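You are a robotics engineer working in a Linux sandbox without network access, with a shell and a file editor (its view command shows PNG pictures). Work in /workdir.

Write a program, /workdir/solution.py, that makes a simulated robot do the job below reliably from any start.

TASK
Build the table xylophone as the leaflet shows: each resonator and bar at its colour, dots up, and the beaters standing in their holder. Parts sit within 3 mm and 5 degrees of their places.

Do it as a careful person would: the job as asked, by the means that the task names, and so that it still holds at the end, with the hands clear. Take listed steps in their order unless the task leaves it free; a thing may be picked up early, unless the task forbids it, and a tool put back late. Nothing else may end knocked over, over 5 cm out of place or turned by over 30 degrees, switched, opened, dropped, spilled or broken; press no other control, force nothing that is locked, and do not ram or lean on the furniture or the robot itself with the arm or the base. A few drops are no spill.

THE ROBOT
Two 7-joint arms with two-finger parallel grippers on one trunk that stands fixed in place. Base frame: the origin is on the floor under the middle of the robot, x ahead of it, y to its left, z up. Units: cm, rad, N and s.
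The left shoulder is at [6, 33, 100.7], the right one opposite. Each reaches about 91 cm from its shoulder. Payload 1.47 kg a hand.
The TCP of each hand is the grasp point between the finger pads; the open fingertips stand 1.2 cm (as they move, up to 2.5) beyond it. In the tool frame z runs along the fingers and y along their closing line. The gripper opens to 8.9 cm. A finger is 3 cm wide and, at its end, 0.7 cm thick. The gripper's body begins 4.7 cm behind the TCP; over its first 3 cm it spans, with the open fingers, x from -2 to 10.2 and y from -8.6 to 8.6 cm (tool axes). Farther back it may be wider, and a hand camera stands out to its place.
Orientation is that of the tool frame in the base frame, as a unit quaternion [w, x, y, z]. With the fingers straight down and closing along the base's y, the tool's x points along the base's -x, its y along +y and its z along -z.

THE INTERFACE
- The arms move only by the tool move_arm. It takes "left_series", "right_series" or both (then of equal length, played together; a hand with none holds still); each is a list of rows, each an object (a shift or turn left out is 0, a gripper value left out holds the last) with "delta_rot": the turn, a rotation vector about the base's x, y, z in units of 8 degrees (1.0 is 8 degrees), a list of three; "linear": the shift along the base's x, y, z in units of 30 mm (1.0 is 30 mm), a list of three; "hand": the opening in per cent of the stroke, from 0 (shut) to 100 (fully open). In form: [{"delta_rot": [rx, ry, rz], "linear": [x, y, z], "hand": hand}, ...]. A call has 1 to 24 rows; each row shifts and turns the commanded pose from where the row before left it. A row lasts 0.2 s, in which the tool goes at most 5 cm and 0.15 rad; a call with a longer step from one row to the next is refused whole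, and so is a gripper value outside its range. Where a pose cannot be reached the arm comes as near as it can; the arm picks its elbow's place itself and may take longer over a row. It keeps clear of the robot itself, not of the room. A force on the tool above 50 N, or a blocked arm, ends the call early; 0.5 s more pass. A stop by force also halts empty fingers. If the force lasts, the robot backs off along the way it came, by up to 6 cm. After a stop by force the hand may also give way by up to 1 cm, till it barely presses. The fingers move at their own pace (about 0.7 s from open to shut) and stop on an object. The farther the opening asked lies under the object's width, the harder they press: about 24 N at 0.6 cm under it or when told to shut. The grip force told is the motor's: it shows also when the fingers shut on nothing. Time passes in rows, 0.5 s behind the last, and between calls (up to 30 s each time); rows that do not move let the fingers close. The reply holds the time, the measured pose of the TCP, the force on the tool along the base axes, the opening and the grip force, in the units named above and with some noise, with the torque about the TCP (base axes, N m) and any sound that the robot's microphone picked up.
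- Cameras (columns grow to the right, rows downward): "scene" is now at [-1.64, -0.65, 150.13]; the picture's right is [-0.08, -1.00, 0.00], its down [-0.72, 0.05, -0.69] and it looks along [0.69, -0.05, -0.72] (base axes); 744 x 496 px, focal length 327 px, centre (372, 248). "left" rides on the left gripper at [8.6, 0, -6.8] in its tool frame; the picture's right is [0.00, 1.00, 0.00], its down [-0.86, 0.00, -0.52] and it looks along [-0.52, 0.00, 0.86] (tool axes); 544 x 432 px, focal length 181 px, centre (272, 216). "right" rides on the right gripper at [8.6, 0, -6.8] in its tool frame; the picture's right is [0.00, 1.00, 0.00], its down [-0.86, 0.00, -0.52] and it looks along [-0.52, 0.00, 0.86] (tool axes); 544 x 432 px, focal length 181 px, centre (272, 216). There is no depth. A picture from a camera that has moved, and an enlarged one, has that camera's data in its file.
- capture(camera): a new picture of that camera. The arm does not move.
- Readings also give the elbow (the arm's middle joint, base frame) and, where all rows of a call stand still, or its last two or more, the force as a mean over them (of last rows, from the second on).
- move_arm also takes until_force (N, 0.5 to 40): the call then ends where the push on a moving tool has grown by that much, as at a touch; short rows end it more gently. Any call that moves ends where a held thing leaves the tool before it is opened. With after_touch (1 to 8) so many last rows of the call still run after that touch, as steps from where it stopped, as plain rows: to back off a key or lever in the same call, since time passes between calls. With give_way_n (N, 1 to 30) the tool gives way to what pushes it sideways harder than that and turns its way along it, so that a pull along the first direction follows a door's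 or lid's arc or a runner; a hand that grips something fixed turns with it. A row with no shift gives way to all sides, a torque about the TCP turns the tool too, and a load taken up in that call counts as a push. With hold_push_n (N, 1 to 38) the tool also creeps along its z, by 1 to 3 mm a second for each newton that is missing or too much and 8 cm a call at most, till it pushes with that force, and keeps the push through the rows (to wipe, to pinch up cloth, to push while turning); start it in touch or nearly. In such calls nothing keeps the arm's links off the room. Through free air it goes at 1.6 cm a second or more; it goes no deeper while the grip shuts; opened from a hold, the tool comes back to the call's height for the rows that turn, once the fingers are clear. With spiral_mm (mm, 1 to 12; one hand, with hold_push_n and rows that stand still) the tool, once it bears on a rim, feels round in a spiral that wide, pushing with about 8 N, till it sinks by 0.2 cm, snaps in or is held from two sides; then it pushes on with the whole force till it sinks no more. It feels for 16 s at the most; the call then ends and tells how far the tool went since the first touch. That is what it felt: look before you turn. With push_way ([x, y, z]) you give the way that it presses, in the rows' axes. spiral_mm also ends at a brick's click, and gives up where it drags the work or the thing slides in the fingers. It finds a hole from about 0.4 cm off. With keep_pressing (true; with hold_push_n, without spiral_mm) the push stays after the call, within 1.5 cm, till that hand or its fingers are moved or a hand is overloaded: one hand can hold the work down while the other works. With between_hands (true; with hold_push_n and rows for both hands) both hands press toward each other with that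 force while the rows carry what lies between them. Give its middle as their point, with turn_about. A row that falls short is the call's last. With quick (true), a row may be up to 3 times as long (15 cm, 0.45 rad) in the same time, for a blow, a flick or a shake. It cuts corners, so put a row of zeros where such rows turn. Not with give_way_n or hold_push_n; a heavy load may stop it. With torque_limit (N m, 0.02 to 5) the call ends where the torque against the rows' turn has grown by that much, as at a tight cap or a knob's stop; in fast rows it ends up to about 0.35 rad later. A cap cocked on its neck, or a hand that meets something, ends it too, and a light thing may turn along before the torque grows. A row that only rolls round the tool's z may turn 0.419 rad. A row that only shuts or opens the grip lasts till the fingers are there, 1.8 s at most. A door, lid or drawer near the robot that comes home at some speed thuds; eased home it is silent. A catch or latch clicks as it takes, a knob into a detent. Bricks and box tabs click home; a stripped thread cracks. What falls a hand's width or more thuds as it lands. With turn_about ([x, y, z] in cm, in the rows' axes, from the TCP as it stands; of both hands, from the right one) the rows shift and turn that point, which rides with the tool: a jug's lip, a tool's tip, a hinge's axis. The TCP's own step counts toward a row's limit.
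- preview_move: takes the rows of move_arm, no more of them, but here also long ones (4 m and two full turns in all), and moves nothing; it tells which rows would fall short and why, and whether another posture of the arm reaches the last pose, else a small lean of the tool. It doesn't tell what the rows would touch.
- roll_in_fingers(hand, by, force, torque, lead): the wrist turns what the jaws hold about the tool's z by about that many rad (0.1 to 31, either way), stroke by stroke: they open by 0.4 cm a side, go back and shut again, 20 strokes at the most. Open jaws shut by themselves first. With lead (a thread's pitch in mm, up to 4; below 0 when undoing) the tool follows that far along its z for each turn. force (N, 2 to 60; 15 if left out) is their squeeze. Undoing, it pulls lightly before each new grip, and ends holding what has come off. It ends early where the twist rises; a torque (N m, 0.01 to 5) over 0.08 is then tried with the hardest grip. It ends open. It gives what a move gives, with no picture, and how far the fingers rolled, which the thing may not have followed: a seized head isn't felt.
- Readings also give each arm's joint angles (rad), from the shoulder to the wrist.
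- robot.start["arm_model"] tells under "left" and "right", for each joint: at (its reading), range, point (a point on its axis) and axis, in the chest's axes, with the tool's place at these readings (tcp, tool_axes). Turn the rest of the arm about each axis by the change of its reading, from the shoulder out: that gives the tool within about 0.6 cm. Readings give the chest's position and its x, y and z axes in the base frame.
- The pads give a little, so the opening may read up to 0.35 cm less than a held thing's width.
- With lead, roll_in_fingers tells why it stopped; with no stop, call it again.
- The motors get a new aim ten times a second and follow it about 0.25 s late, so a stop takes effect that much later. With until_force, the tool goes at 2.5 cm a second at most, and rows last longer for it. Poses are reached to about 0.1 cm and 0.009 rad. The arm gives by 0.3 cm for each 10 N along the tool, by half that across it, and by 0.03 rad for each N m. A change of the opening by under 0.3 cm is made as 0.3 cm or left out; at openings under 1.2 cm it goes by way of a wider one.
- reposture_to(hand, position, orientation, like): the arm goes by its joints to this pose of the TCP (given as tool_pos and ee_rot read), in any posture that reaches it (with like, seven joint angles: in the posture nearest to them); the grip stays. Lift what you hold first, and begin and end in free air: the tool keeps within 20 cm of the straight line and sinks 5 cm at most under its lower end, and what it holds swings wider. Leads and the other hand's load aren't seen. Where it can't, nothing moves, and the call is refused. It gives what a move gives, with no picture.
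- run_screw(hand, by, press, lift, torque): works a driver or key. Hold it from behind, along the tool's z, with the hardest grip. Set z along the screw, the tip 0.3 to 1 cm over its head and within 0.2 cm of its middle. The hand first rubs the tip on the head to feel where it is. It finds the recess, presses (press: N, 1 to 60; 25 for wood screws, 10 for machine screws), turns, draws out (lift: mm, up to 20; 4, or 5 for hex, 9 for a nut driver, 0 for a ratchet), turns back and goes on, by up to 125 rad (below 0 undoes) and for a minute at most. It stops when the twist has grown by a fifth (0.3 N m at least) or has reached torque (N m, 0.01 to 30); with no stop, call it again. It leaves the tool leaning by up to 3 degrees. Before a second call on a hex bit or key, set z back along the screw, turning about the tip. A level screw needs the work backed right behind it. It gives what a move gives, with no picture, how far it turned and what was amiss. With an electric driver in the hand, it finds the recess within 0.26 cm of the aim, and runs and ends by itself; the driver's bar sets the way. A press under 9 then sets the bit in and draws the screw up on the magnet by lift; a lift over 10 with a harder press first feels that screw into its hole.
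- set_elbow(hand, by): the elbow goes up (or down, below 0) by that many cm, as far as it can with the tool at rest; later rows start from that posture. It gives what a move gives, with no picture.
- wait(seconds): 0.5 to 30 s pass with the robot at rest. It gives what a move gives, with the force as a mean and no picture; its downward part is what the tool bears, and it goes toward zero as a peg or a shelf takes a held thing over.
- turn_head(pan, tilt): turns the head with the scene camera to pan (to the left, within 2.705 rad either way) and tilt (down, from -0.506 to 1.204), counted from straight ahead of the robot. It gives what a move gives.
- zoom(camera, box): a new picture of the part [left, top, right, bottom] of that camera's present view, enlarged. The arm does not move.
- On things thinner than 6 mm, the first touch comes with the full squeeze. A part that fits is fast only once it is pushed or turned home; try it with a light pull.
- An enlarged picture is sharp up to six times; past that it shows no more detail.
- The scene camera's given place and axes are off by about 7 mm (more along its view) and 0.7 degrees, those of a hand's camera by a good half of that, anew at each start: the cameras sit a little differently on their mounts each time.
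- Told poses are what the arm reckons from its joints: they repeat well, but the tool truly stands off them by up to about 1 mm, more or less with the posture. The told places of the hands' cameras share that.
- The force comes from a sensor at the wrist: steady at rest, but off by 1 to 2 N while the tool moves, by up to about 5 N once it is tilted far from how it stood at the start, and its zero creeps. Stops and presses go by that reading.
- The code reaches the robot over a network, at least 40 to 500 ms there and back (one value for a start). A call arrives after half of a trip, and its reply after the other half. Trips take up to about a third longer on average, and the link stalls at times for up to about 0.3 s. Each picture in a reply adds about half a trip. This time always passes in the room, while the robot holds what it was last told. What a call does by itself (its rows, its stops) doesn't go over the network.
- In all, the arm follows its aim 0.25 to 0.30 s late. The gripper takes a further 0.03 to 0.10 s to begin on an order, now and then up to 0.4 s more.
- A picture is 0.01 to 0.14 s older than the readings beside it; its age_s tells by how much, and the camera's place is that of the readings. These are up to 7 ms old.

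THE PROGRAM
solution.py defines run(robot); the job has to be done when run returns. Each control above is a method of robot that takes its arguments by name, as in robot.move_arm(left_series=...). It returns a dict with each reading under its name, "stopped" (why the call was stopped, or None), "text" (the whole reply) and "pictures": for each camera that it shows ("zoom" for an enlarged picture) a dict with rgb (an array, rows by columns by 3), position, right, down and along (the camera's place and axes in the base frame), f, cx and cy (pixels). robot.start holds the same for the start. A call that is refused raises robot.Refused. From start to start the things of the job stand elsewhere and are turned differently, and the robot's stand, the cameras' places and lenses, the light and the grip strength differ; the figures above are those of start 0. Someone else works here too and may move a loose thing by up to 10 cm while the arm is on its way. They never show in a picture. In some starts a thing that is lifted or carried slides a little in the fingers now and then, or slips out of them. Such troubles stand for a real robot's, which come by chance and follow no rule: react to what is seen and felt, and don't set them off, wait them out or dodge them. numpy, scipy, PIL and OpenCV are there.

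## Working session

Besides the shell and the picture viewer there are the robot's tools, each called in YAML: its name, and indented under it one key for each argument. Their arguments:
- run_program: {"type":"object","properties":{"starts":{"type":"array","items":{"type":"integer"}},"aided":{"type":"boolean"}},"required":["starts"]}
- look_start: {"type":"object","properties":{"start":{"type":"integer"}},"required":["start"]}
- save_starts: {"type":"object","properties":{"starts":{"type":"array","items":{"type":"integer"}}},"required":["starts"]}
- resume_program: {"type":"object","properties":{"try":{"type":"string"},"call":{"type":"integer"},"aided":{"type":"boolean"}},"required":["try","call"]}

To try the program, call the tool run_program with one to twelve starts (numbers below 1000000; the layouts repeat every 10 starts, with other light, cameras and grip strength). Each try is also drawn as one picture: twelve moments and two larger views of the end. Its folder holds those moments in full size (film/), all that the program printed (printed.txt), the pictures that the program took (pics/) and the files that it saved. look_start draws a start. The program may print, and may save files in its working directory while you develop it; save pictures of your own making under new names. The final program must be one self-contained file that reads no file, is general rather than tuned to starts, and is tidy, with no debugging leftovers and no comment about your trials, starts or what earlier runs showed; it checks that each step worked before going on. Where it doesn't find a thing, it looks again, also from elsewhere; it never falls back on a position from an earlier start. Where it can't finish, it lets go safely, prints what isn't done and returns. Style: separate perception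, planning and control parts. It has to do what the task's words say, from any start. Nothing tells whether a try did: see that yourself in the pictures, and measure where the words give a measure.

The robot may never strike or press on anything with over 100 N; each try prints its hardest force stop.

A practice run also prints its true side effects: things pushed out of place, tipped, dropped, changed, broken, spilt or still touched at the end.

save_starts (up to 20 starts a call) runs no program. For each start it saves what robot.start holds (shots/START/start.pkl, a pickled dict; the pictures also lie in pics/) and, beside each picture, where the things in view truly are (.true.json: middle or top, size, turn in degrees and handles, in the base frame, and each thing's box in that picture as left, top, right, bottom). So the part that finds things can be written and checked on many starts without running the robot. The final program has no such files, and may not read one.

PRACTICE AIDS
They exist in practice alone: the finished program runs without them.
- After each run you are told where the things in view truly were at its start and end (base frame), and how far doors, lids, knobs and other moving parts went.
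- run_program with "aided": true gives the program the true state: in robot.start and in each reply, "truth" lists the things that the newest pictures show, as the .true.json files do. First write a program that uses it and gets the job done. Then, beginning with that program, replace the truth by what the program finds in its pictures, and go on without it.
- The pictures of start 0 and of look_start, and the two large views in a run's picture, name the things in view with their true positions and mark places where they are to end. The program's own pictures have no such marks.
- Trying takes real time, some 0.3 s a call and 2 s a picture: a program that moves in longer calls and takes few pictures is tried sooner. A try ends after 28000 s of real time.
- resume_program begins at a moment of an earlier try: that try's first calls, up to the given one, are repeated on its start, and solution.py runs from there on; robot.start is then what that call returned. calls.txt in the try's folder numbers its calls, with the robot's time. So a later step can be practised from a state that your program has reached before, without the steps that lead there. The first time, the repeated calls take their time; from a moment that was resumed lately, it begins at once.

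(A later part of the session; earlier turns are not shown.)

```bash
cd /workdir/dev; cat src/p1*; cat src/p2*
```

```text
"""Builds the table xylophone: resonators, pin rails, bars, then the beaters.

Units are cm, degrees (rad for joints) and N. A pose is a 4x4 matrix.
Parts of this file: geometry, models of the things, perception, planning, control, the job.
"""
from collections import namedtuple
from contextlib import suppress
from functools import lru_cache
from itertools import product

import cv2
import numpy as np
from scipy.optimize import least_squares
from scipy.spatial.transform import Rotation

# ======================================================================================
# Geometry
# ======================================================================================

X, Y, Z = np.eye(3)
inv = np.linalg.inv
norm = np.linalg.norm


def shift(x=0.0, y=0.0, z=0.0):
    pose = np.eye(4)
    pose[:3, 3] = x, y, z
    return pose


def turn(axis, degrees=1.0):
    """The turn about an axis through the origin; the axis' length multiplies the angle."""
    pose = np.eye(4)
    pose[:3, :3] = cv2.Rodrigues(np.radians(degrees) * np.asarray(axis, float))[0]
    return pose


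def unit(vectors):
    return vectors / np.maximum(norm(vectors, axis=-1, keepdims=True), 1e-9)


def heading(vector):
    return np.degrees(np.arctan2(vector[1], vector[0]))


def raised(pose, by):
    return shift(z=by) @ pose


def levelled(pose):
    return shift(*pose[:3, 3]) @ turn(Z, heading(pose[:3, 0]))


def moved(pose, points):
    return points @ pose[:3, :3].T + pose[:3, 3]


def nudged(pose, step):
    """The pose shifted by step[:3] and turned on the spot by the rotation vector step[3:]."""
    result = turn(step[3:]) @ pose
    result[:3, 3] = pose[:3, 3] + step[:3]
    return result


def turned_about(pose, point):
    """The pose after half a turn about the upright through a point."""
    return shift(*point) @ turn(Z, 180) @ shift(*-point) @ pose


def step_between(start, end):
    """The step that nudges start into end."""
    rotation = Rotation.from_matrix(end[:3, :3] @ start[:3, :3].T)
    return np.r_[end[:3, 3] - start[:3, 3], rotation.as_rotvec(degrees=True)]


def gap_between(start, end):
    """Distance and angle between two poses."""
    step = step_between(start, end)
    return norm(step[:3]), norm(step[3:])


def poses_along(waypoints, length, angle):
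    """Poses from the first waypoint to the last, at most a length and an angle apart."""
    poses = [waypoints[0]]
    for start, end in zip(waypoints, waypoints[1:]):
        step = step_between(start, end)
        count = int(np.ceil(max(norm(step[:3]) / length, norm(step[3:]) / angle, 1e-3)))
        poses += [nudged(start, step * (i + 1) / count) for i in range(count)]
    return poses


Solid = namedtuple("Solid", "pose half round")


def box(xs, ys, zs):
    limits = np.array([xs, ys, zs], float)
    return Solid(shift(*limits.mean(axis=1)), np.ptp(limits, axis=1) / 2, False)


def cylinder(radius, zs, x=0.0, y=0.0):
    return box((x - radius, x + radius), (y - radius, y + radius), zs)._replace(round=True)


def posed(pose, solids, grow=0.0):
    return [Solid(pose @ solid.pose, solid.half + grow, solid.round) for solid in solids]


def skin(solid, spacing):
    """Points all over the surface of a solid."""
    counts = np.ceil(2 * solid.half / spacing).astype(int) + 1
    grid = np.array(list(product(*[np.linspace(-1, 1, count) for count in counts])))
    grid = grid[np.abs(grid).max(axis=1) == 1]
    if solid.round:
        grid[:, :2] = unit(grid[:, :2]) * np.abs(grid[:, :2]).max(axis=1, keepdims=True)
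    return moved(solid.pose, grid * solid.half)


class Solids:
    """Boxes and cylinders that answer for many points at once."""

    def __init__(self, solids):
        poses = np.array([solid.pose for solid in solids])
        self.centres, self.axes = poses[:, :3, 3], poses[:, :3, :3]
        self.halves = np.array([solid.half for solid in solids])
        self.round = np.array([solid.round for solid in solids])

    def _beyond(self, points, which):
        local = np.abs((points[None] - self.centres[which, None]) @ self.axes[which])
        is_round = self.round[which]
        local[is_round, :, 0] = np.hypot(local[is_round, :, 0], local[is_round, :, 1])
        local[is_round, :, 1] = -1e3
        beyond = local - self.halves[which, None]
        return norm(np.maximum(beyond, 0), axis=2) + np.minimum(beyond.max(axis=2), 0)

    def distance(self, points, limit):
        """Distance of each point from the nearest solid, at most limit; negative inside."""
        middle = (points.min(axis=0) + points.max(axis=0)) / 2
        radius = norm(points - middle, axis=1).max()
        near = np.flatnonzero(self._beyond(middle[None], slice(None))[:, 0] < radius + limit)
        return self._beyond(points, near).min(axis=0, initial=limit)

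    def hide(self, eye, points):
        """Which points a solid hides from the eye."""
        origin = (eye - self.centres[:, None]) @ self.axes
        ray = (points - eye) @ self.axes + 1e-9
        half = self.halves[:, None]
        middle, width = -origin / ray, np.abs(half / ray)
        square = (ray[..., :2] ** 2).sum(axis=2)
        nearest = -(origin[..., :2] * ray[..., :2]).sum(axis=2) / square
        chord = nearest ** 2 - ((origin[..., :2] ** 2).sum(axis=2) - half[..., 0] ** 2) / square
        middle[self.round, :, :2] = nearest[self.round, :, None]
        width[self.round, :, :2] = (np.sign(chord) * np.sqrt(np.abs(chord)))[self.round, :, None]
        enter, leave = (middle - width).max(axis=2), (middle + width).min(axis=2)
        return ((enter < leave) & (enter < 1) & (leave > 0)).any(axis=0)


# ======================================================================================
# Models of the things
# ======================================================================================

COLOURS = ("red", "orange", "yellow", "green", "teal", "blue", "purple", "pink")

# Hue and its tolerance, then the ranges of saturation and of brightness (the table's is 1).
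PAINTS = {
    "red": (3, 9, 0.62, 1.0, 0.2, 9.0),
    "orange": (24, 5.5, 0.72, 1.0, 0.3, 9.0),
    "yellow": (50, 6.5, 0.52, 1.0, 0.3, 9.0),
    "green": (122, 22, 0.35, 1.0, 0.2, 9.0),
    "teal": (180, 16, 0.4, 1.0, 0.2, 9.0),
    "blue": (219, 14, 0.42, 1.0, 0.2, 9.0),
    "purple": (267, 18, 0.35, 1.0, 0.14, 9.0),
    "pink": (343, 20, 0.2, 0.54, 0.28, 9.0),
    "wood": (38, 7, 0.28, 0.62, 0.55, 9.0),
    "rosewood": (22, 8, 0.3, 0.65, 0.2, 1.1),
    "felt": (0, 9, 0.45, 0.8, 0.25, 1.3),
    "grey": (0, 180, 0.0, 0.18, 0.35, 9.0),
    "dark": (0, 180, 0.0, 1.0, 0.0, 0.35),
}
PAINT_NAMES = list(PAINTS)

# A point of an outline; inward leads from it to the middle of the painted patch.
EDGE = np.dtype([("point", float, 3), ("along", float, 3), ("inward", float, 3), ("paint", int)])
# Points that show a paint (or, unless present, anything else) where their normals face the eye.
# doubt is high for shiny metal, which may mirror any colour.
Patch = namedtuple("Patch", "points normals paint present doubt", defaults=[0.03])


def edges(points, along, inward, paint):
    result = np.empty(len(points), EDGE)
    result["point"], result["along"], result["inward"] = points, along, inward
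    result["paint"] = PAINT_NAMES.index(paint)
    return result


def moved_edges(pose, outline):
    result = outline.copy()
    result["point"] = moved(pose, outline["point"])
    for field in ("along", "inward"):
        result[field] = outline[field] @ pose[:3, :3].T
    return result


def spokes(count):
    angles = (np.arange(count) + 0.5) * 2 * np.pi / count
    return np.c_[np.cos(angles), np.sin(angles), np.zeros(count)]


def lattice(xs, ys, zs):
    return np.array(list(product(*map(np.atleast_1d, (xs, ys, zs)))), float)


def line_edges(start, end, inward, paint, spacing=0.5):
    count = max(int(norm(end - start) / spacing), 3)
    shares = np.linspace(0, 1, count + 2)[1:-1, None]
    return edges(start + shares * (end - start), unit(end - start), inward, paint)


def ring_edges(eye, centre, radius, paint, count=16, outside=False):
    """A circle on a face that looks up, with the paint inside or outside it; none at a grazing view."""
    out = spokes(count if unit(eye - centre)[2] > 0.3 else 0)
    return edges(centre + radius * out, np.cross(Z, out), (radius if outside else -radius) * out, paint)


def silhouette(eye, solid, paint, spacing=0.5):
    """The outline of a solid as the eye sees it."""
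    eye, half, found = moved(inv(solid.pose), eye), solid.half, []
    if solid.round:
        radius, out = half[0], spokes(int(12 * half[0] / spacing))
        for side in (-1, 1):
            rim = out[(out @ eye > radius) != (side * eye[2] > half[2])]
            points = radius * rim + side * half[2] * Z
            found.append(edges(points, np.cross(Z, rim), -points, paint))
            if norm(eye[:2]) > 1.05 * radius:
                angle = np.arctan2(eye[1], eye[0]) + side * np.arccos(radius / norm(eye[:2]))
                flank = radius * np.array([np.cos(angle), np.sin(angle), 0])
                found.append(line_edges(flank - half * Z, flank + half * Z, -flank, paint, spacing))
    else:
        for axis, first, second in product(range(3), (-1, 1), (-1, 1)):
            signs = np.roll([0, first, second], axis)
            if (signs * eye > half).sum() == 1:
                reach = half * (signs == 0)
                found.append(line_edges(signs * half - reach, signs * half + reach, -signs * half, paint, spacing))
    return moved_edges(solid.pose, np.concatenate(found or [np.empty(0, EDGE)]))


def ball_edges(eye, radius, paint):
    towards, sine = unit(eye), radius / norm(eye)
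    across = unit(np.cross(towards, np.eye(3)[np.abs(towards).argmin()]))
    out = spokes(32) @ np.array([across, np.cross(towards, across), towards])
    points = radius * (sine * towards + np.sqrt(1 - sine ** 2) * out)
    return edges(points, np.cross(towards, out), -points, paint)


def yawed(rest, yaws):
    return [turn(Z, yaw) @ rest for yaw in yaws]


class Thing:
    """A rigid thing whose pose is kept relative to its holder: None, the frame or an arm.

    Each kind gives its solids, its outline, the patches that tell it from other things, key
    points with their paints (the last for when it isn't upright), and its rests: how it can
    lie on a table at height zero, the usual way first. A part also gives:
    lays           the rests, turned in various ways, in which it may be put down on its way
    halfway        those in which it is put down first when it is overturned
    twists         the turns about its z that leave it as it was
    mating_points  where it first meets its seat
    entry          how far above its seat it begins to engage
    hold           how far it must have engaged to be let go
    drop           from how high above its seat it may be let go
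    held_doubt     how far off it may be in the fingers, and seated_doubt in its seat
    seated_gap     how far from its seat it may be seen and still count as seated
    least_cover    which share of its outline must show against the table
    """

    seated_doubt, seated_gap, hold, least_cover = (0.3, 0.3, 0.05, 0.2, 0.2, 2.0), 0.28, 0.8, 0.2

    def __init__(self, name, kind=None):
        self.name, self.kind, self.holder, self.local = name, kind or name, None, None

    @property
    def pose(self):
        return self.local if self.holder is None else self.holder.pose @ self.local

    @property
    def middle(self):
        return self.solids[0].pose[:3, 3]

    def put(self, pose, holder=None):
        """Notes where it is; a pose of None means that it is lost."""
        self.holder = holder
        self.local = pose if holder is None else inv(holder.pose) @ pose

    def forget(self):
        self.holder = self.local = None

    def leaning(self, table_height):
        """Whether it lies in none of its rests, but on or against something."""
        return not any(abs(self.pose[2, 3] - table_height - rest[2, 3]) < 0.35
                       and abs(np.arccos(np.clip(self.pose[2, 2], -1, 1)) - np.arccos(rest[2, 2])) < 0.05
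                       for rest in self.rests)

    def overturned(self):
        """Whether the hand can't turn far enough to right it in one go."""
        return self.pose[2, 2] < -0.5

    def named_pose(self, pose):
        """Of the poses that can't be told apart in a picture, the one to take it for."""
        return pose

    def like(self, pose, model):
        """Of all the poses that look the same as pose, the one nearest to the model."""
        relative = inv(pose) @ model
        angle = np.degrees(np.arctan2(relative[1, 0] - relative[0, 1], relative[0, 0] + relative[1, 1]))
        period = 360 / len(self.twists)
        return pose @ turn(Z, angle if period < 90 else period * round(angle / period))


class Frame(Thing):
    """Origin: top of the deck, amid the row of holes; x points away, y towards the red end."""

    HEIGHT, SPACING, DOT_X = 9.44, 4.2, 2.5
    POSTS = ((5.66, 17.39), (3.84, -17.39))
    HOLDER_HOLE, HOLDER_DEPTH = np.array([3.6, -21.1, -3.0]), 5.0

    def __init__(self):
        super().__init__("frame")
        self.deck = box((-7.38, 7.38), (-19.0, 19.0), (-0.62, 0))
        self.solids = [self.deck, box((-7.3, 7.3), (-18.6, 18.6), (-8.3, -0.62)),
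                       box((-7.8, 7.8), (-23.0, 19.4), (-self.HEIGHT, -8.3)),
                       box((-6.0, 6.0), (-22.6, -19.6), (-8.3, self.HOLDER_HOLE[2]))]
        self.solids += [cylinder(0.3, (0, 1.28), side * x, y) for x, y in self.POSTS for side in (-1, 1)]
        self.patches = [Patch(lattice((-self.DOT_X, self.DOT_X), self.slot(k), 0), Z, colour, True)
                        for k, colour in enumerate(COLOURS)]
        self.patches.append(Patch(lattice((-6.8, 6.8), np.linspace(-18, 18, 7), 0), Z, "wood", True))
        self.keys = [(np.array([self.DOT_X, self.slot(4), 0]), COLOURS[4])]
        self.rests, self.twists = [shift(z=self.HEIGHT)], (0,)
        self.leaflet_space = posed(shift(12.5) @ turn(Y, 12), [box((0, 25), (-30, 30), (0, 32))])

    @classmethod
    def slot(cls, index):
        return (3.5 - index) * cls.SPACING

    def outline(self, eye):
        found = [silhouette(eye, self.deck, "wood", 1.0)]
        for side in (-1, 1):
            found.append(ring_edges(eye, self.HOLDER_HOLE * (side, 1, 1), 0.5, "dark", 40))
            found += [ring_edges(eye, np.array([side * self.DOT_X, self.slot(k), 0]), 0.5, colour)
                      for k, colour in enumerate(COLOURS)]
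        return np.concatenate(found)


class Resonator(Thing):
    """Origin: middle of the collar's top; z points up."""

    LENGTHS = (8.2, 7.3, 6.5, 6.1, 5.4, 4.8, 4.3, 4.0)
    RADIUS, TUBE, MOUTH, COLLAR = 1.74, 1.4, 1.26, 1.4
    held_doubt = (0.3, 0.1, 0.06, 0.3, 0.5, 0.3)

    def __init__(self, index):
        super().__init__(f"{COLOURS[index]} resonator")
        self.index, self.colour, self.length = index, COLOURS[index], self.LENGTHS[index]
        self.solids = [cylinder(self.RADIUS, (-self.COLLAR, -0.06)), cylinder(self.TUBE, (-self.length, -self.COLLAR))]
        out = spokes(16)
        self.patches = [Patch(1.5 * out, Z, self.colour, True), Patch(0.8 * out, Z, self.colour, False),
                        Patch(self.RADIUS * out - 0.3 * Z, out, self.colour, True),
                        Patch(self.RADIUS * out - 1.1 * Z, out, self.colour, True),
                        Patch(2.4 * out + 0.8 * Z, None, self.colour, False),
                        Patch(self.TUBE * out - (self.length - 0.5) * Z, out, "grey", True, 0.3),
                        Patch(0.8 * out - self.length * Z, -Z, "grey", True)]
        self.keys = [(np.array([1.6, 0, -0.3]), self.colour)]
        slope = np.degrees(np.arctan2(self.RADIUS - self.TUBE, self.length - self.COLLAR))
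        self.rests = [shift(z=self.length), shift(z=self.RADIUS + 0.08) @ turn(Y, slope - 90), turn(X, 180)]
        self.lays = self.rests[:1] + yawed(self.rests[1], range(-80, 81, 40))
        self.halfway = yawed(self.rests[1], range(0, 360, 30))
        self.twists, self.entry = range(0, 360, 10), self.length - self.COLLAR
        self.drop = min(self.entry - 0.8, 2.6)

    def mating_points(self):
        return np.array([-self.length * Z])

    def outline(self, eye):
        """The collar's underside isn't painted, so the collar is outlined as if seen from no lower."""
        level = np.maximum(eye, (-np.inf, -np.inf, 0.01 - self.COLLAR))
        return np.concatenate([silhouette(level, self.solids[0], self.colour, 0.3),
                               silhouette(eye, self.solids[1], "grey"),
                               ring_edges(eye, np.zeros(3), self.MOUTH, self.colour, 32, outside=True)])


class Rail(Thing):
    """Origin: middle of the underside; y runs along it."""

    HALF_LENGTH, HALF_WIDTH, WOOD, FELT, TOP = 18.4, 0.8, 1.7, 1.85, 4.08
    HOLE_Y, PIN_SPACING, PIN = 17.415, 4.206, 0.2
    held_doubt = (0.3, 0.1, 0.2, 0.2, 1.0, 1.0)

    def __init__(self, number):
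        super().__init__(f"pin rail {number + 1}", "pin rail")
        self.solids = [box((-self.HALF_WIDTH, self.HALF_WIDTH), (-self.HALF_LENGTH, self.HALF_LENGTH), (0, self.WOOD)),
                       box((-0.74, 0.74), (-16.6, 16.6), (self.WOOD, self.FELT))]
        self.solids += [cylinder(self.PIN, (self.FELT, self.TOP), y=(k - 3.5) * self.PIN_SPACING) for k in range(8)]
        ys = np.arange(-3, 4) * self.PIN_SPACING
        self.patches = [Patch(lattice(0, np.r_[ys, -16, 16], self.FELT), Z, "felt", True),
                        Patch(lattice((-0.55, 0.55), (-17.9, -17.1, 17.1, 17.9), self.WOOD), Z, "wood", True),
                        Patch(lattice(0, (-19.2, 19.2), self.WOOD), Z, "felt", False)]
        self.patches += [Patch(lattice(side * self.HALF_WIDTH, ys * 1.4, 0.8), side * X, "wood", True)
                         for side in (-1, 1)]
        self.patches.append(Patch(lattice(0, ys * 1.3, 0), -Z, "wood", True))
        self.keys = [(self.FELT * Z, "felt"), (self.WOOD / 2 * Z, "wood")]
        self.rests = [np.eye(4), shift(z=self.HALF_WIDTH) @ turn(Y, -90)]
        self.lays = yawed(self.rests[0], (-15, 0, 15))
        self.halfway = [shift(z=0.3) @ turn(Y, tilt) @ lay for tilt in (-22, 22) for lay in self.lays]
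        self.twists, self.entry, self.drop = (0, 180), 1.3, 0.15

    def overturned(self):
        return self.pose[2, 2] < 0.5

    def mating_points(self):
        return lattice(0, (-self.HOLE_Y, self.HOLE_Y), 0)

    def outline(self, eye):
        wood = silhouette(eye, self.solids[0], "wood")
        beside_felt = (wood["point"][:, 2] > self.WOOD - 0.01) & (np.abs(wood["point"][:, 1]) < 16.7)
        found = [wood[~beside_felt], silhouette(eye, self.solids[1], "felt")]
        found += [silhouette(eye, pin, "grey", 0.4) for pin in self.solids[2:]]
        found += [ring_edges(eye, np.array([0, y, self.WOOD]), 0.37, "wood", outside=True)
                  for y in (-self.HOLE_Y, self.HOLE_Y)]
        return np.concatenate(found)


class Bar(Thing):
    """Origin: middle of the dot; x runs along it, away from the player."""

    HALF_WIDTH, THICKNESS, DOT = 1.6, 1.4, 1.17
    held_doubt, least_cover = (0.3, 0.1, 0.2, 0.3, 1.5, 0.3), 0.58

    def __init__(self, index):
        super().__init__(f"{COLOURS[index]} bar")
        self.index, self.colour = index, COLOURS[index]
        half = self.half_length = 10.0 - 0.4 * index
        self.hole_x = 0.552 * half
        self.solids = [box((-half, half), (-self.HALF_WIDTH, self.HALF_WIDTH), (-self.THICKNESS, 0))]
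        ends = box((half - 2, half + 1), (-self.HALF_WIDTH - 1, self.HALF_WIDTH + 1), (-self.THICKNESS - 1, -0.2))
        self.keep_out = [ends] + posed(turn(Z, 180), [ends])
        xs = np.array([-half + 0.5, -0.72 * half, -2.2, 2.2, 0.72 * half, half - 0.5])
        self.patches = [Patch(0.92 * spokes(12), Z, self.colour, True),
                        Patch(lattice(xs, (-1.1, 1.1), 0), Z, "rosewood", True),
                        Patch(0.92 * spokes(12) - self.THICKNESS * Z, -Z, "rosewood", True),
                        Patch(lattice(xs, (-1.1, 1.1), -self.THICKNESS), -Z, "rosewood", True)]
        self.patches += [Patch(lattice(xs, side * self.HALF_WIDTH, -0.7), side * Y, "rosewood", True)
                         for side in (-1, 1)]
        self.keys = [(0.92 * Y, self.colour), (np.array([2.5, 0, -self.THICKNESS / 2]), "rosewood")]
        self.rests = [shift(z=self.THICKNESS), turn(X, 180),
                      shift(z=self.HALF_WIDTH) @ turn(X, 90), shift(z=half) @ turn(Y, 90)]
        self.lays, self.halfway = yawed(self.rests[0], range(-45, 46, 15)), yawed(self.rests[3], range(0, 360, 30))
        self.twists, self.entry, self.drop = (0,), Rail.TOP - Rail.FELT, 0.45

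    def overturned(self):
        return self.pose[2, 2] < 0.5 and abs(self.pose[2, 0]) < 0.7

    def named_pose(self, pose):
        """Its x is taken to point away, so that the letter reads right; on end, to point down."""
        return pose @ turn(Z, 180) if pose[0, 0] - 2 * round(pose[2, 0]) < 0 else pose

    def mating_points(self):
        return lattice((-self.hole_x, self.hole_x), 0, -self.THICKNESS)

    def outline(self, eye):
        found = [silhouette(eye, self.solids[0], "rosewood", 0.3),
                 ring_edges(eye, np.zeros(3), self.DOT, self.colour, 40)]
        for face, side in product((np.eye(4), shift(z=-self.THICKNESS) @ turn(X, 180)), (-1, 1)):
            found.append(moved_edges(face, ring_edges(moved(face, eye), side * self.hole_x * X, 0.33, "dark")))
        return np.concatenate(found)


class Beater(Thing):
    """Origin: middle of the ball; the stick runs down -z."""

    BALL, STICK, LENGTH = 1.1, 0.4, 19.05
    held_doubt = (0.1, 0.1, 0.12, 0.4, 1.0, 0.1)
    seated_doubt, seated_gap, hold = (0.5, 0.5, 0.5, 2.0, 2.0, 1.0), 1.8, 2.5

    def __init__(self, number):
        super().__init__(f"beater {number + 1}", "beater")
        self.solids = [cylinder(self.STICK, (-self.LENGTH, -self.BALL)), cylinder(0.9, (-0.9, 0.9))]
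        self.patches = [Patch(0.5 * np.r_[np.eye(3), -np.eye(3)], None, "blue", True),
                        Patch(lattice(0, 0, np.linspace(-18.3, -2.5, 16)), None, "wood", True),
                        Patch(lattice(0, (-1.1, 1.1), np.linspace(-18.3, -2.5, 8)), None, "wood", False)]
        self.keys = [(np.zeros(3), "blue")]
        slope = np.degrees(np.arcsin((self.BALL - self.STICK) / self.LENGTH))
        self.rests = [shift(z=self.BALL) @ turn(Y, slope - 90)]
        self.lays = self.halfway = yawed(self.rests[0], range(-80, 81, 20))
        self.twists, self.entry, self.drop = np.arange(0, 360, 7.5), Frame.HOLDER_DEPTH, 1.5

    def mating_points(self):
        return np.array([-self.LENGTH * Z])

    def outline(self, eye):
        return np.concatenate([silhouette(eye, self.solids[0], "wood", 0.3), ball_edges(eye, self.BALL, "blue")])


def finger_tip(width):
    """How far the fingertips stand beyond the TCP at an opening."""
    return np.sqrt(5.5 ** 2 - (width / 2 - 0.9) ** 2) - 3.0


def link(start, end, depth, thickness):
    """A bar of the finger linkage between two points (y, z) of the tool frame."""
    start, end = np.r_[0, start], np.r_[0, end]
    pose = shift(*(start + end) / 2) @ turn(X, np.degrees(np.arctan2(*(end - start)[:0:-1])))
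    return Solid(pose, np.array([depth, norm(end - start) + thickness, thickness]) / 2, False)


@lru_cache(maxsize=None)
def gripper(width):
    """The solids of the fingers and of the rest of the hand at an opening, in the tool frame."""
    tip, half = finger_tip(width), width / 2
    elbow = np.array([half + 4.2 - 0.9 * (width / 8.9) ** 4, tip - 7.5])
    finger = [box((-1.5, 1.5), (half, half + 0.7), (tip - 5.0, tip)),
              box((-1.0, 1.0), (half + 0.7, half + 1.2), (tip - 4.0, tip - 0.9))]
    linkage = [link((half + 0.9, tip - 4.6), elbow + (-0.1, 0.3), 2.8, 1.7), link(elbow, (4.5, -10.5), 2.0, 1.2),
               link((half + 0.9, tip - 4.8), (1.6, -7.5), 2.8, 1.2)]
    body = [box((-3.0, 3.0), (-5.1, 5.1), (-8.0, -4.7)), box((-3.75, 3.75), (-5.1, 5.1), (-15.0, -8.0)),
            box((-5.6, -3.2), (-2.0, 2.0), (-12.0, -8.4)), cylinder(4.5, (-26.0, -15.0)),
            box((3.7, 10.8), (-1.4, 1.4), (-12.0, -7.0))]
    mirror = turn(Z, 180)
    return finger + posed(mirror, finger), linkage + posed(mirror, linkage) + body


def finger_outline(width):
    """The edges of the finger pads that the hand's own camera sees, in the tool frame."""
    tip, inner, outer = finger_tip(width) - 0.11, width / 2 + 0.03, width / 2 + 0.79
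    lines = [((-1.48, inner, tip - 3.0), (-1.48, inner, tip - 0.2), (1, 1, 0)),
             ((-1.3, inner, tip), (1.3, inner, tip), (0, 1, -1)),
             ((1.48, inner + 0.1, tip), (1.48, outer - 0.15, tip), (-1, 0, -1)),
             ((1.48, outer, tip - 0.1), (1.48, outer, tip - 0.8), (-1, -1, 0))]
    return np.concatenate([line_edges(*np.array(line) * (1, side, 1), "dark", 0.15)
                           for line in lines for side in (-1, 1)])


class World:
    """All that is known about the table: its height and where each thing is."""

    def __init__(self):
        self.table_height, self.frame = None, Frame()
        self.resonators, self.bars = [Resonator(k) for k in range(8)], [Bar(k) for k in range(8)]
        self.rails, self.beaters = [Rail(0), Rail(1)], [Beater(0), Beater(1)]
        self.parts = self.resonators + self.rails + self.bars + self.beaters
        self.seated = {}

    def loose(self):
        return [part for part in self.parts if part.local is not None and part.holder is None]

    def stand_frame(self, pose):
        self.frame.put(levelled(pose))
        self.table_height = pose[2, 3] - Frame.HEIGHT

    def note_seated(self, part, pose):
        self.seated[part] = self.side_for(part)
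        part.put(pose, self.frame)

    def lost(self):
        return [part for part in self.parts if part.local is None]

    def solids(self, but=(), grow=0.0):
        things = [thing for thing in [self.frame] + self.parts if thing.local is not None and thing not in but]
        return [solid for thing in things for solid in posed(thing.pose, thing.solids, grow)]

    def obstacles(self, but=(), ahead=False):
        """What the hands keep clear of; or, looking ahead, what they will once all bars are on.

        Seated bars count as centred on their pins, since they give way that far.
        """
        table = box((45, 115), (-150, 150), (self.table_height - 4, self.table_height))
        bars = [bar for bar in self.bars if ahead or bar in self.seated]
        solids = self.solids([*but, *bars]) + posed(self.frame.pose, self.frame.leaflet_space) + [table]
        return Solids(solids + [solid for bar in bars for solid in posed(self.seat(bar), bar.solids + bar.keep_out)])

    def side_for(self, part):
        """The seat that a rail or beater takes: 1 for the far one, which comes first, else -1."""
        if part in self.seated:
            return self.seated[part]
        return -1 if any(type(other) is type(part) and side > 0 for other, side in self.seated.items()) else 1

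    def seat(self, part):
        """The pose in which a part belongs on the frame."""
        frame, side = self.frame, self.side_for(part)
        if isinstance(part, Resonator):
            local = shift(0, frame.slot(part.index), part.COLLAR)
        elif isinstance(part, Rail):
            (x_red, y_red), (x_pink, y_pink) = frame.POSTS
            splay = np.degrees(np.arctan2(x_red - x_pink, y_red - y_pink))
            local = shift(side * (x_red + x_pink) / 2) @ turn(Z, -side * splay)
        elif isinstance(part, Bar):
            pin = np.array([0, (3.5 - part.index) * Rail.PIN_SPACING, Rail.FELT])
            pins = [moved(rail.local, pin * (1, np.sign(rail.local[1, 1]), 1)) for rail in self.rails]
            near, far = sorted(pins, key=lambda point: point[0])
            local = shift(*(near + far)[:2] / 2, Rail.FELT + part.THICKNESS) @ turn(Z, heading(far - near))
        else:
            local = shift(*frame.HOLDER_HOLE * (side, 1, 1) + (part.LENGTH - frame.HOLDER_DEPTH) * Z)
        return frame.pose @ local
```

```bash
cd /workdir/dev; cat src/p3*
```

```text
# ======================================================================================
# Perception
# ======================================================================================

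PAINT_TABLE = np.array(list(PAINTS.values()), np.float32)
GREY, DARK = PAINT_NAMES.index("grey"), PAINT_NAMES.index("dark")
# Edges of these paints often stand before the same paint, so they aren't missed.
FAINT = [PAINT_NAMES.index(paint) for paint in ("grey", "wood", "rosewood")]


def likeness(colours, paint):
    """From 0 to 1: how well balanced colours (rows, columns, 3) match a paint, or one per row."""
    hue, saturation, value = cv2.split(cv2.cvtColor(colours, cv2.COLOR_RGB2HSV))
    middle, spread, dullest, richest, darkest, brightest = PAINT_TABLE[np.atleast_1d(paint)].T[:, :, None]
    off_hue = np.abs((hue - middle + 180) % 360 - 180)
    return (np.clip(2.4 - 1.4 * off_hue / spread, 0, 1)
            * np.clip(1 + np.minimum(saturation - dullest, richest - saturation) / 0.12, 0, 1)
            * np.clip(1 + np.minimum(value - darkest, brightest - value) / 0.2, 0, 1))


def unclipped(rgb):
    """Gives back the red that overexposure cuts off, without which orange would look yellow."""
    red, green, blue = cv2.split(rgb.astype(np.float32))
    cut = (red > 248) & (green < 205) & (blue < 100)
    return cv2.merge([np.where(cut, np.maximum(red, 1.8 * green), red), green, blue])


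class View:
    """One picture with its camera's pose, corrected by the error of the camera's mount."""

    def __init__(self, picture, mount, blockers=()):
        axes = np.c_[picture["right"], picture["down"], picture["along"]]
        self.told = shift(*picture["position"])
        self.told[:3, :3] = Rotation.from_matrix(axes).as_matrix()
        self.pose = self.told @ mount
        self.focal, self.centre = picture["f"], np.array([picture["cx"], picture["cy"]]) - 0.5
        self.image = cv2.GaussianBlur(unclipped(picture["rgb"]), (0, 0), 0.7)
        self.size = np.array(self.image.shape[1::-1])
        self.blockers, self.maps = list(blockers), {}
        self.covered = self._mask(self.blockers)

    @property
    def eye(self):
        return self.pose[:3, 3]

    def project(self, points):
        """Pixels and depths of points."""
        local = (points - self.eye) @ self.pose[:3, :3]
        depth = np.maximum(local[..., 2], 1e-3)
        return self.focal * local[..., :2] / depth[..., None] + self.centre, depth

    def on_plane(self, pixels, height):
        rays = np.c_[(pixels - self.centre) / self.focal, np.ones(len(pixels))] @ self.pose[:3, :3].T
        rays = rays[rays[:, 2] < -0.05]
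        return self.eye + rays * ((height - self.eye[2]) / rays[:, 2:])

    def _mask(self, solids):
        mask = np.zeros(self.image.shape[:2], np.uint8)
        for solid in solids:
            pixels, depth = self.project(skin(solid, 3.0))
            if (depth > 0.5).sum() > 2:
                cv2.fillConvexPoly(mask, cv2.convexHull(np.rint(pixels[depth > 0.5]).astype(np.int32)), 1)
        return mask > 0

    def cells(self, points):
        """Index of the pixel of each point, and whether that pixel shows the room."""
        pixels = np.rint(np.clip(self.project(points)[0], -1, 1e4)).astype(int)
        inside = ((pixels >= 0) & (pixels < self.size)).all(axis=-1)
        index = np.where(inside, pixels[..., 1] * self.size[0] + pixels[..., 0], 0)
        return index, inside & ~self.covered.ravel()[index]

    def balance(self, table_height, tint):
        """Makes the bare table white, and gives its colour; of a known tint only the brightness may change."""
        index, shown = self.cells(lattice(np.arange(52, 90), np.arange(-56, 57), table_height))
        colours = self.image.reshape(-1, 3)[index[shown]]
        if tint is None:
            grey = colours[colours.min(axis=1) > np.maximum(0.68 * colours.max(axis=1), 35)]
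            colour = np.median(grey if len(grey) else self.image.reshape(-1, 3), axis=0)
        else:
            ratios = colours / tint
            gains = ratios[(np.ptp(ratios, axis=1) < 0.1 * ratios[:, 1]) & (ratios[:, 1] > 0.45), 1]
            colour = tint * (np.median(gains) if len(gains) > 150 else 1)
        self.image /= colour.astype(np.float32)
        return colour

    def paint_map(self, paint):
        if paint not in self.maps:
            self.maps[paint] = likeness(self.image, PAINT_NAMES.index(paint))
        return self.maps[paint]


def agreement(view, thing, poses):
    """For each pose: from 0 to 1, how well the view shows the thing's patches there."""
    axes, origins = poses[:, :3, :3].transpose(0, 2, 1), poses[:, None, :3, 3]
    logs, weights = 0.0, 0.0
    for patch in thing.patches:
        points = patch.points @ axes + origins
        index, shown = view.cells(points)
        facing = np.ones_like(shown)
        if patch.normals is not None:
            normals = np.broadcast_to(patch.normals, patch.points.shape) @ axes
            facing = (normals * unit(view.eye - points)).sum(axis=2) > 0.25
        match = view.paint_map(patch.paint).ravel()[index]
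        match = np.where(shown, match if patch.present else 1 - match, 0.55)
        weight = np.minimum(facing.sum(axis=1) / 2, 1)
        share = (match * facing).sum(axis=1) / np.maximum(facing.sum(axis=1), 1)
        logs += weight * np.log(np.maximum(share + 0.03, patch.doubt))
        weights += weight
    return np.exp(logs / np.maximum(weights, 1e-6)) * (weights > 0)


def guesses(view, thing, rest, height, region, count=3):
    """The best few distinct poses in which the thing rests at a height with its key on its paint."""
    key, paint = thing.keys[0 if rest[2, 2] > 0.5 else -1]
    pixels = np.argwhere((view.paint_map(paint) > 0.6) & ~view.covered)[:, ::-1]
    level = height + moved(rest, key)[2]
    cells, hits = np.unique(np.rint(view.on_plane(pixels, level)[:, :2] / 0.4), axis=0, return_counts=True)
    spots = np.c_[0.4 * cells, np.full(len(cells), level)][np.argsort(-hits)]
    spots = spots[region(spots)][:600]
    radius = max(norm(moved(rest, patch.points - key)[:, :2], axis=1).max() for patch in thing.patches)
    turns = np.array([turn(Z, yaw) for yaw in np.linspace(0, 360, int(12 * radius), endpoint=False)])
    turned = turns @ shift(*-moved(rest, key)) @ rest
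    turned[:, 2, 3] = height + rest[2, 3]
    scored = []
    for first in range(0, len(spots), 100):
        poses = np.repeat(turned[None], len(spots[first:first + 100]), axis=0)
        poses[:, :, :2, 3] += spots[first:first + 100, None, :2]
        scores = agreement(view, thing, poses.reshape(-1, 4, 4)).reshape(len(poses), -1)
        scored += [(row.max(), options[row.argmax()]) for row, options in zip(scores, poses)]
    found = []
    for score, pose in sorted(scored, key=lambda guess: -guess[0]):
        if score > 0.5 and len(found) < count and all(gap_between(pose, other)[0] > 1.2 for _, other in found):
            found.append((score, pose))
    return found


# sought: how many edges ought to be found anywhere; plain: how many against the bare table.
Marks = namedtuple("Marks", "view points pixels normals sought plain")


def find_marks(view, outline, pose, blockers, reach):
    """Looks up to reach cm to each side of an outline for the edges of its paints."""
    world = moved_edges(pose, outline)
    pixels, depth = view.project(world["point"])
    along, inward = (100 * (view.project(world["point"] + 0.01 * world[field])[0] - pixels)
                     for field in ("along", "inward"))
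    normals = unit(along[:, ::-1] * (1, -1))
    breadth = (normals * inward).sum(axis=1)
    normals *= -np.sign(breadth[:, None])
    keep = (depth > 2) & (np.abs(breadth) > 1.6) & ((pixels > 4) & (pixels < view.size - 5)).all(axis=1)
    if blockers:
        keep[keep] = ~Solids(blockers).hide(view.eye, world["point"][keep])
    outline, pixels, depth, normals = outline[keep], pixels[keep], depth[keep], normals[keep]
    if not keep.any():
        return Marks(view, outline["point"], pixels, normals, 0, 0)
    span = np.clip(reach * view.focal / depth, 1.5, 45)[:, None]
    offsets = np.arange(-2 * int(span.max()) - 8, 2 * int(span.max()) + 9) / 2
    across = (pixels[:, None] + offsets[:, None] * normals[:, None]).astype(np.float32)
    colours = cv2.remap(view.image, across, None, cv2.INTER_LINEAR, borderMode=cv2.BORDER_REPLICATE)
    match, light = likeness(colours, outline["paint"]), colours.max(axis=2) + 0.03
    drop = match[:, :-8] - match[:, 8:]
    drop = np.where(outline["paint"][:, None] == DARK, 1.4 * (0.9 - light[:, :-8] / light[:, 8:]), drop)
    slope = norm(colours[:, 5:-3] - colours[:, 3:-5], axis=2)
    offsets = offsets[4:-4]
    peak = (slope >= np.roll(slope, 1, axis=1)) & (slope >= np.roll(slope, -1, axis=1)) & (np.abs(offsets) <= span)
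    merit = peak * np.sqrt(slope) * (drop > 0.3) * drop * (1 - 0.4 * (offsets / span) ** 2)
    rows, best = np.arange(len(merit)), merit[:, 1:-1].argmax(axis=1) + 1
    before, top, after = (slope[rows, best + i] for i in (-1, 0, 1))
    offset = offsets[best] + 0.25 * (before - after) / np.minimum(before - 2 * top + after, -1e-6)
    good = merit[rows, best] > 0.05
    return Marks(view, outline["point"][good], (pixels + offset[:, None] * normals)[good], normals[good],
                 (good | ~np.isin(outline["paint"], FAINT)).sum(), (good | (outline["paint"] != GREY)).sum())


def misfit(marks, pose):
    """How far each mark lies off the outline (cm), its noise, and its change with a nudge."""
    view, points = marks.view, moved(pose, marks.points)
    pixels, depth = view.project(points)
    errors = ((marks.pixels - pixels) * marks.normals).sum(axis=1) * depth / view.focal
    slant = ((pixels - view.centre) * marks.normals).sum(axis=1) / view.focal
    gradient = np.c_[marks.normals, -slant] @ view.pose[:3, :3].T
    change = np.c_[gradient, np.radians(np.cross(points - pose[:3, 3], gradient))]
    return errors, np.hypot(0.025, 0.4 * depth / view.focal), change


Fit = namedtuple("Fit", "pose support cover count marks")


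def fit_outline(views, outline_for, pose, doubt, solids_for, reach, axes=np.eye(3)):
    """Fits a pose to the edges in the views.

    doubt is the spread of the given pose: shifts along and turns about the given axes.
    support tells which share of the outline that should be in sight was found in its place.
    """
    prior = np.kron(np.eye(2), axes.T) / np.asarray(doubt, float)[:, None]
    guess = pose
    for scope in np.geomspace(reach, 0.1, 3 + int(reach > 0.4) + int(reach > 0.9)):
        marks = [find_marks(view, outline_for(moved(inv(pose), view.eye)), pose,
                            solids_for(pose, view), scope) for view in views]
        for _ in range(4):
            errors, noise, change = map(np.concatenate, zip(*[misfit(m, pose) for m in marks]))
            weights = 1 / (2 * noise * np.hypot(1, errors / np.hypot(noise, scope / 4)))
            system = np.r_[change * weights[:, None], prior]
            wanted = np.r_[errors * weights, prior @ step_between(pose, guess)]
            pose = nudged(pose, np.linalg.lstsq(system, wanted, rcond=None)[0])
    count = int((np.abs(errors) < 2 * noise).sum())
    sought, plain = sum(m.sought for m in marks), sum(m.plain for m in marks)
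    return Fit(pose, count / max(sought, 1), count / max(plain, 1), count, marks)


def calibrate(sightings, frame_pose, frame_doubt):
    """One camera's mount error and the frame's pose, from marks on the frame and the fingers.

    Each sighting is marks with the pose of what they lie on, or with None for the frame.
    """
    doubt = np.r_[[0.5] * 6, frame_doubt]

    def errors(values):
        found = [values / doubt]
        for marks, pose in sightings:
            marks.view.pose = marks.view.told @ nudged(np.eye(4), values[:6])
            error, noise, _ = misfit(marks, nudged(frame_pose, values[6:]) if pose is None else pose)
            found.append(np.arctan(error / noise / 3))
        return np.concatenate(found)

    values = least_squares(errors, np.zeros(12), x_scale=doubt).x
    return nudged(np.eye(4), values[:6]), nudged(frame_pose, values[6:])


# Doubts: of a part on the table or leaning, and of the frame, also as an uncalibrated camera sees it.
RESTING = (1.0, 1.0, 0.06, 0.15, 0.15, 5.0)
LEANING = (1.0, 1.0, 0.7, 8.0, 8.0, 8.0)
STANDING = (0.5, 0.5, 0.15, 0.25, 0.25, 1.5)
UNCALIBRATED = (2.0, 2.0, 2.0, 0.6, 0.6, 3.0)


def track(world, thing, views, pose, doubt, reach, axes=np.eye(3)):
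    """Fits a thing, with all that sits on it, while the other known things may hide it."""
    members = {thing: np.eye(4), **{part: part.local for part in world.parts if part.holder is thing}}
    others = world.solids(members, -0.04)
    own = [solid for member, local in members.items() for solid in posed(local, member.solids, -0.04)]

    def outline_for(eye):
        return np.concatenate([moved_edges(local, member.outline(moved(inv(local), eye)))
                               for member, local in members.items()])

    def solids_for(at, view):
        return others + posed(at, own) + view.blockers

    return fit_outline(views, outline_for, pose, doubt, solids_for, reach, axes)


def frame_marks(world, view, pose):
    return track(world, world.frame, [view], pose, [1.0] * 6, 0.35).marks[0]


def finger_marks(view, tool, width):
    outline = finger_outline(width)
    return fit_outline([view], lambda eye: outline, tool, [0.5] * 6, lambda pose, view: [], 1.0).marks[0]


def overlaps(world, thing, pose):
    """Whether the thing would be inside one of the loose parts."""
    others = [solid for part in world.loose() if part is not thing for solid in posed(part.pose, part.solids)]
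    points = np.concatenate([skin(solid, 1.0) for solid in posed(pose, thing.solids)])
    return bool(others) and Solids(others).distance(points, 1.0).min() < -0.5


def borne(world, part, pose):
    """Whether the part would rest on the table or on something else, rather than float."""
    points = np.concatenate([skin(solid, 1.0) for solid in posed(pose, part.solids)])
    height = points[:, 2].min() - world.table_height
    return height > -0.8 and min(height, Solids(world.solids([part])).distance(points, 1.0).min()) < 0.8


def quality(view, thing, fit):
    return agreement(view, thing, fit.pose[None])[0] * fit.support * (fit.count > 15 and fit.cover > thing.least_cover)


def around(pose, radius):
    return lambda spots: norm(spots[:, :2] - pose[:2, 3], axis=1) < radius


def within_reach(spots):
    return (spots[:, 0] > 45) & (spots[:, 0] < 100) & (np.abs(spots[:, 1]) < 66)


def vacant(world, thing, view, region):
    """Narrows a region to the spots that no other known thing fills or hides."""
    twins = [part for part in world.parts if part.kind == thing.kind and part is not thing and part.local is not None]
    others = world.solids([thing], 0.4) + [solid for part in twins for solid in posed(part.pose, part.solids, 1.0)]
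    return lambda spots: region(spots) & ~Solids(others).hide(view.eye, spots) if others else region(spots)


def best_pose(thing, sightings):
    """The pose of the best of some fits, each given with its view; or None if none is good."""
    rated = [(quality(view, thing, fit), fit) for view, fit in sightings]
    rated = [(merit * np.sqrt(fit.count), fit.pose) for merit, fit in rated if merit > 0.42]
    return thing.named_pose(max(rated, key=lambda option: option[0])[1]) if rated else None


def resting_fits(world, thing, views, heights, region, doubt=RESTING):
    """Fits of the thing lying at one of the heights, each with its view; the usual way of lying first."""
    found = []
    for rest in thing.rests:
        for view in views:
            free = vacant(world, thing, view, region)
            options = [guess for height in heights for guess in guesses(view, thing, rest, height, free)]
            poses = [pose for _, pose in sorted(options, key=lambda guess: -guess[0])[:3]]
            if rest is not thing.rests[0]:
                poses += [turned_about(pose, moved(pose, thing.middle)) for pose in poses]
            fits = [track(world, thing, [view], pose, doubt, 0.7) for pose in poses]
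            found += [(view, fit) for fit in fits if not overlaps(world, thing, fit.pose)]
        if any(quality(view, thing, fit) > 0.8 for view, fit in found):
            break
    return found


def search(world, thing, views, heights, doubt=RESTING):
    """The pose in which the views show the thing lying anywhere at one of the heights; or None."""
    return best_pose(thing, resting_fits(world, thing, views, heights, within_reach, doubt))


def confirm(world, part, views):
    """The pose of a loose part if the views show it about where it was, else None."""
    pose = best_pose(part, [(view, track(world, part, [view], part.pose, RESTING, 0.5)) for view in views])
    return pose if pose is None or gap_between(part.pose, pose)[0] > 0.8 else part.pose


def best_in_all(world, part, views, poses):
    """The pose, fitted from one of these, that suits all the views best; or None. Leaning must fit clearly better."""
    rated = []
    for pose, (doubt, reach, weight) in product(poses, ((RESTING, 0.7, 1.0), (LEANING, 1.2, 0.8))):
        fit = track(world, part, views, pose, doubt, reach)
        merit = fit.support * np.mean([agreement(view, part, fit.pose[None])[0] for view in views])
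        if merit > 0.4 and fit.count > 30 and fit.cover > 0.8 * part.least_cover and borne(world, part, fit.pose):
            rated.append((weight * merit * fit.count, fit.pose))
    return part.named_pose(max(rated, key=lambda option: option[0])[1]) if rated else None


def search_closely(world, part, views):
    """The pose of a part from close views of where it was seen; or None."""
    fits = resting_fits(world, part, views, [world.table_height], around(part.pose, 14))
    fits.sort(key=lambda sighting: -sighting[1].support * sighting[1].count)
    return best_in_all(world, part, views, [part.pose] + [fit.pose for _, fit in fits[:6]])


def search_leaning(world, part, views, more_views=()):
    """The pose of a part that lies on or against something: guessed in some views, fitted in all; or None."""
    tilts = [turn(axis, angle) for axis in (X, Y) for angle in (0, 15, 35, 60, 90, 120, 150, 175)][1:]
    heights, all_views, best = world.table_height + np.arange(0.5, 18, 1.2), [*views, *more_views], []
    for tilt in tilts:
        poses = [pose for view, height in product(views, heights)
                 for _, pose in guesses(view, part, tilt, height, vacant(world, part, view, within_reach), 1)
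                 if borne(world, part, pose)]
        if poses:
            scores = sum(agreement(view, part, np.array(poses)) for view in all_views)
            best += [poses[index] for index in np.argsort(-scores)[:2]]
    return best_in_all(world, part, all_views, best)


def frame_guesses(world, view, last):
    """Poses to try for a frame that isn't at its last pose: beside it, or where its dots or bars are."""
    frame, height = world.frame, world.table_height
    poses = [shift(*offset) @ last for offset in lattice((0, -2.5, 2.5), (0, -2.5, 2.5), 0)]
    poses += [pose for _, pose in guesses(view, frame, frame.rests[0], height, around(last, 18))]
    for bar in [bar for bar in world.bars if bar in world.seated][-3:]:
        for _, pose in guesses(view, bar, bar.rests[0], height + frame.HEIGHT + Rail.FELT, around(bar.pose, 14), 1):
            poses += [pose @ turn(Z, yaw) @ inv(bar.local) for yaw in (0, 180)]
    return poses


def follow_frame(world, view, doubt=STANDING):
    """The frame's pose as this view shows it, also if it has been moved; or None."""
    frame = world.frame
    last = levelled(frame.pose)
    last[2, 3] = world.table_height + frame.HEIGHT
    best = track(world, frame, [view], last, doubt, 0.5)
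    if best.support < 0.55 or doubt is UNCALIBRATED:
        wide = np.maximum(doubt, (2, 2, 0, 0, 0, 4))
        fits = [track(world, frame, [view], pose, wide, 1.5) for pose in frame_guesses(world, view, last)]
        best = max([best] + fits, key=lambda fit: fit.support * fit.count)
    return best.pose if best.support > 0.4 and best.count > 60 else None


def follow_loose(world, part, view):
    """The pose of a loose part as this view shows it; or None. It counts as moved if it fits clearly better so."""
    fit = track(world, part, [view], part.pose, RESTING, 0.6)
    merit = quality(view, part, fit)
    if merit > 0.55:
        return fit.pose
    elsewhere = resting_fits(world, part, [view], [world.table_height], around(part.pose, 14))
    if merit > 0.28 and all(quality(view, part, other) < merit + 0.22 for _, other in elsewhere):
        return fit.pose
    return best_pose(part, elsewhere)


def in_plain_view(world, part, view):
    """Whether the view would show most of the part, and from near enough."""
    points = moved(part.pose, part.outline(moved(inv(part.pose), view.eye))["point"])
    shown = view.cells(points)[1] & ~Solids(world.solids([part])).hide(view.eye, points)
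    return shown.mean() > 0.6 and norm(points.mean(axis=0) - view.eye) < 32


def follow_held(world, part, views, gripped):
    """The pose of a part in the fingers, in which it may have slid from the gripped pose; or None."""
    axes, doubt = gripped[:3, :3], np.array(part.held_doubt)
    fit = track(world, part, views, gripped, doubt, 0.4, axes)
    if fit.marks[0].sought < 20:
        return gripped
    if fit.support < 0.6:
        starts = [gripped @ shift(x, 0, z) @ turn(Y, tilt * doubt[4])
                  for x, z, tilt in product((-0.6, 0, 0.6), (0, -0.6), (-4, 0, 4))]
        fits = [track(world, part, views, pose, doubt * (2, 1, 2, 1, 3, 1), 0.6, axes) for pose in starts]
        best = max(fits, key=lambda other: other.count * other.support)
        fit = best if best.support > fit.support + 0.15 else fit
    return fit.pose if fit.support > 0.4 and fit.count > 11 else None


def follow_hole(world, beater, view):
    """The frame's pose, level and at its own height, shifted so that the beater's hole is where the view shows it."""
    frame, hole = world.frame, world.frame.HOLDER_HOLE * (world.side_for(beater), 1, 1)
    spot, = view.on_plane(view.project(moved(frame.pose, hole[None]))[0], world.table_height + frame.HEIGHT + hole[2])
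    stick = posed(beater.pose, beater.solids, 0.1)
    fit = fit_outline([view], lambda eye: ring_edges(eye, np.zeros(3), 0.5, "dark", 40), shift(*spot),
                      (0.5, 0.5, 1e-3, 1e-3, 1e-3, 1e-3), lambda pose, view: stick, 0.5)
    found = fit.pose if fit.support > 0.4 and fit.count > 10 else shift(*spot)
    return found @ turn(Z, heading(frame.pose[:3, 0])) @ shift(*-hole)


def by_touch(part, pose, eye, height):
    """A held part's pose, moved along the line of sight so that its end is at a height that it touched."""
    end, = moved(pose, part.mating_points())
    ray, error = unit(end - eye), height - end[2]
    return shift(*ray * error / ray[2]) @ pose if abs(error) < 0.8 else pose


def seated_pose(world, part, view):
    """The part's pose if the view shows it in its seat, else None."""
    seat = world.seat(part)
    fit = track(world, part, [view], seat, part.seated_doubt, 0.4)
    distance, angle = gap_between(part.like(fit.pose, seat), seat)
    return fit.pose if fit.support > 0.42 and fit.count > 15 and distance < part.seated_gap and angle < 3.5 else None
```

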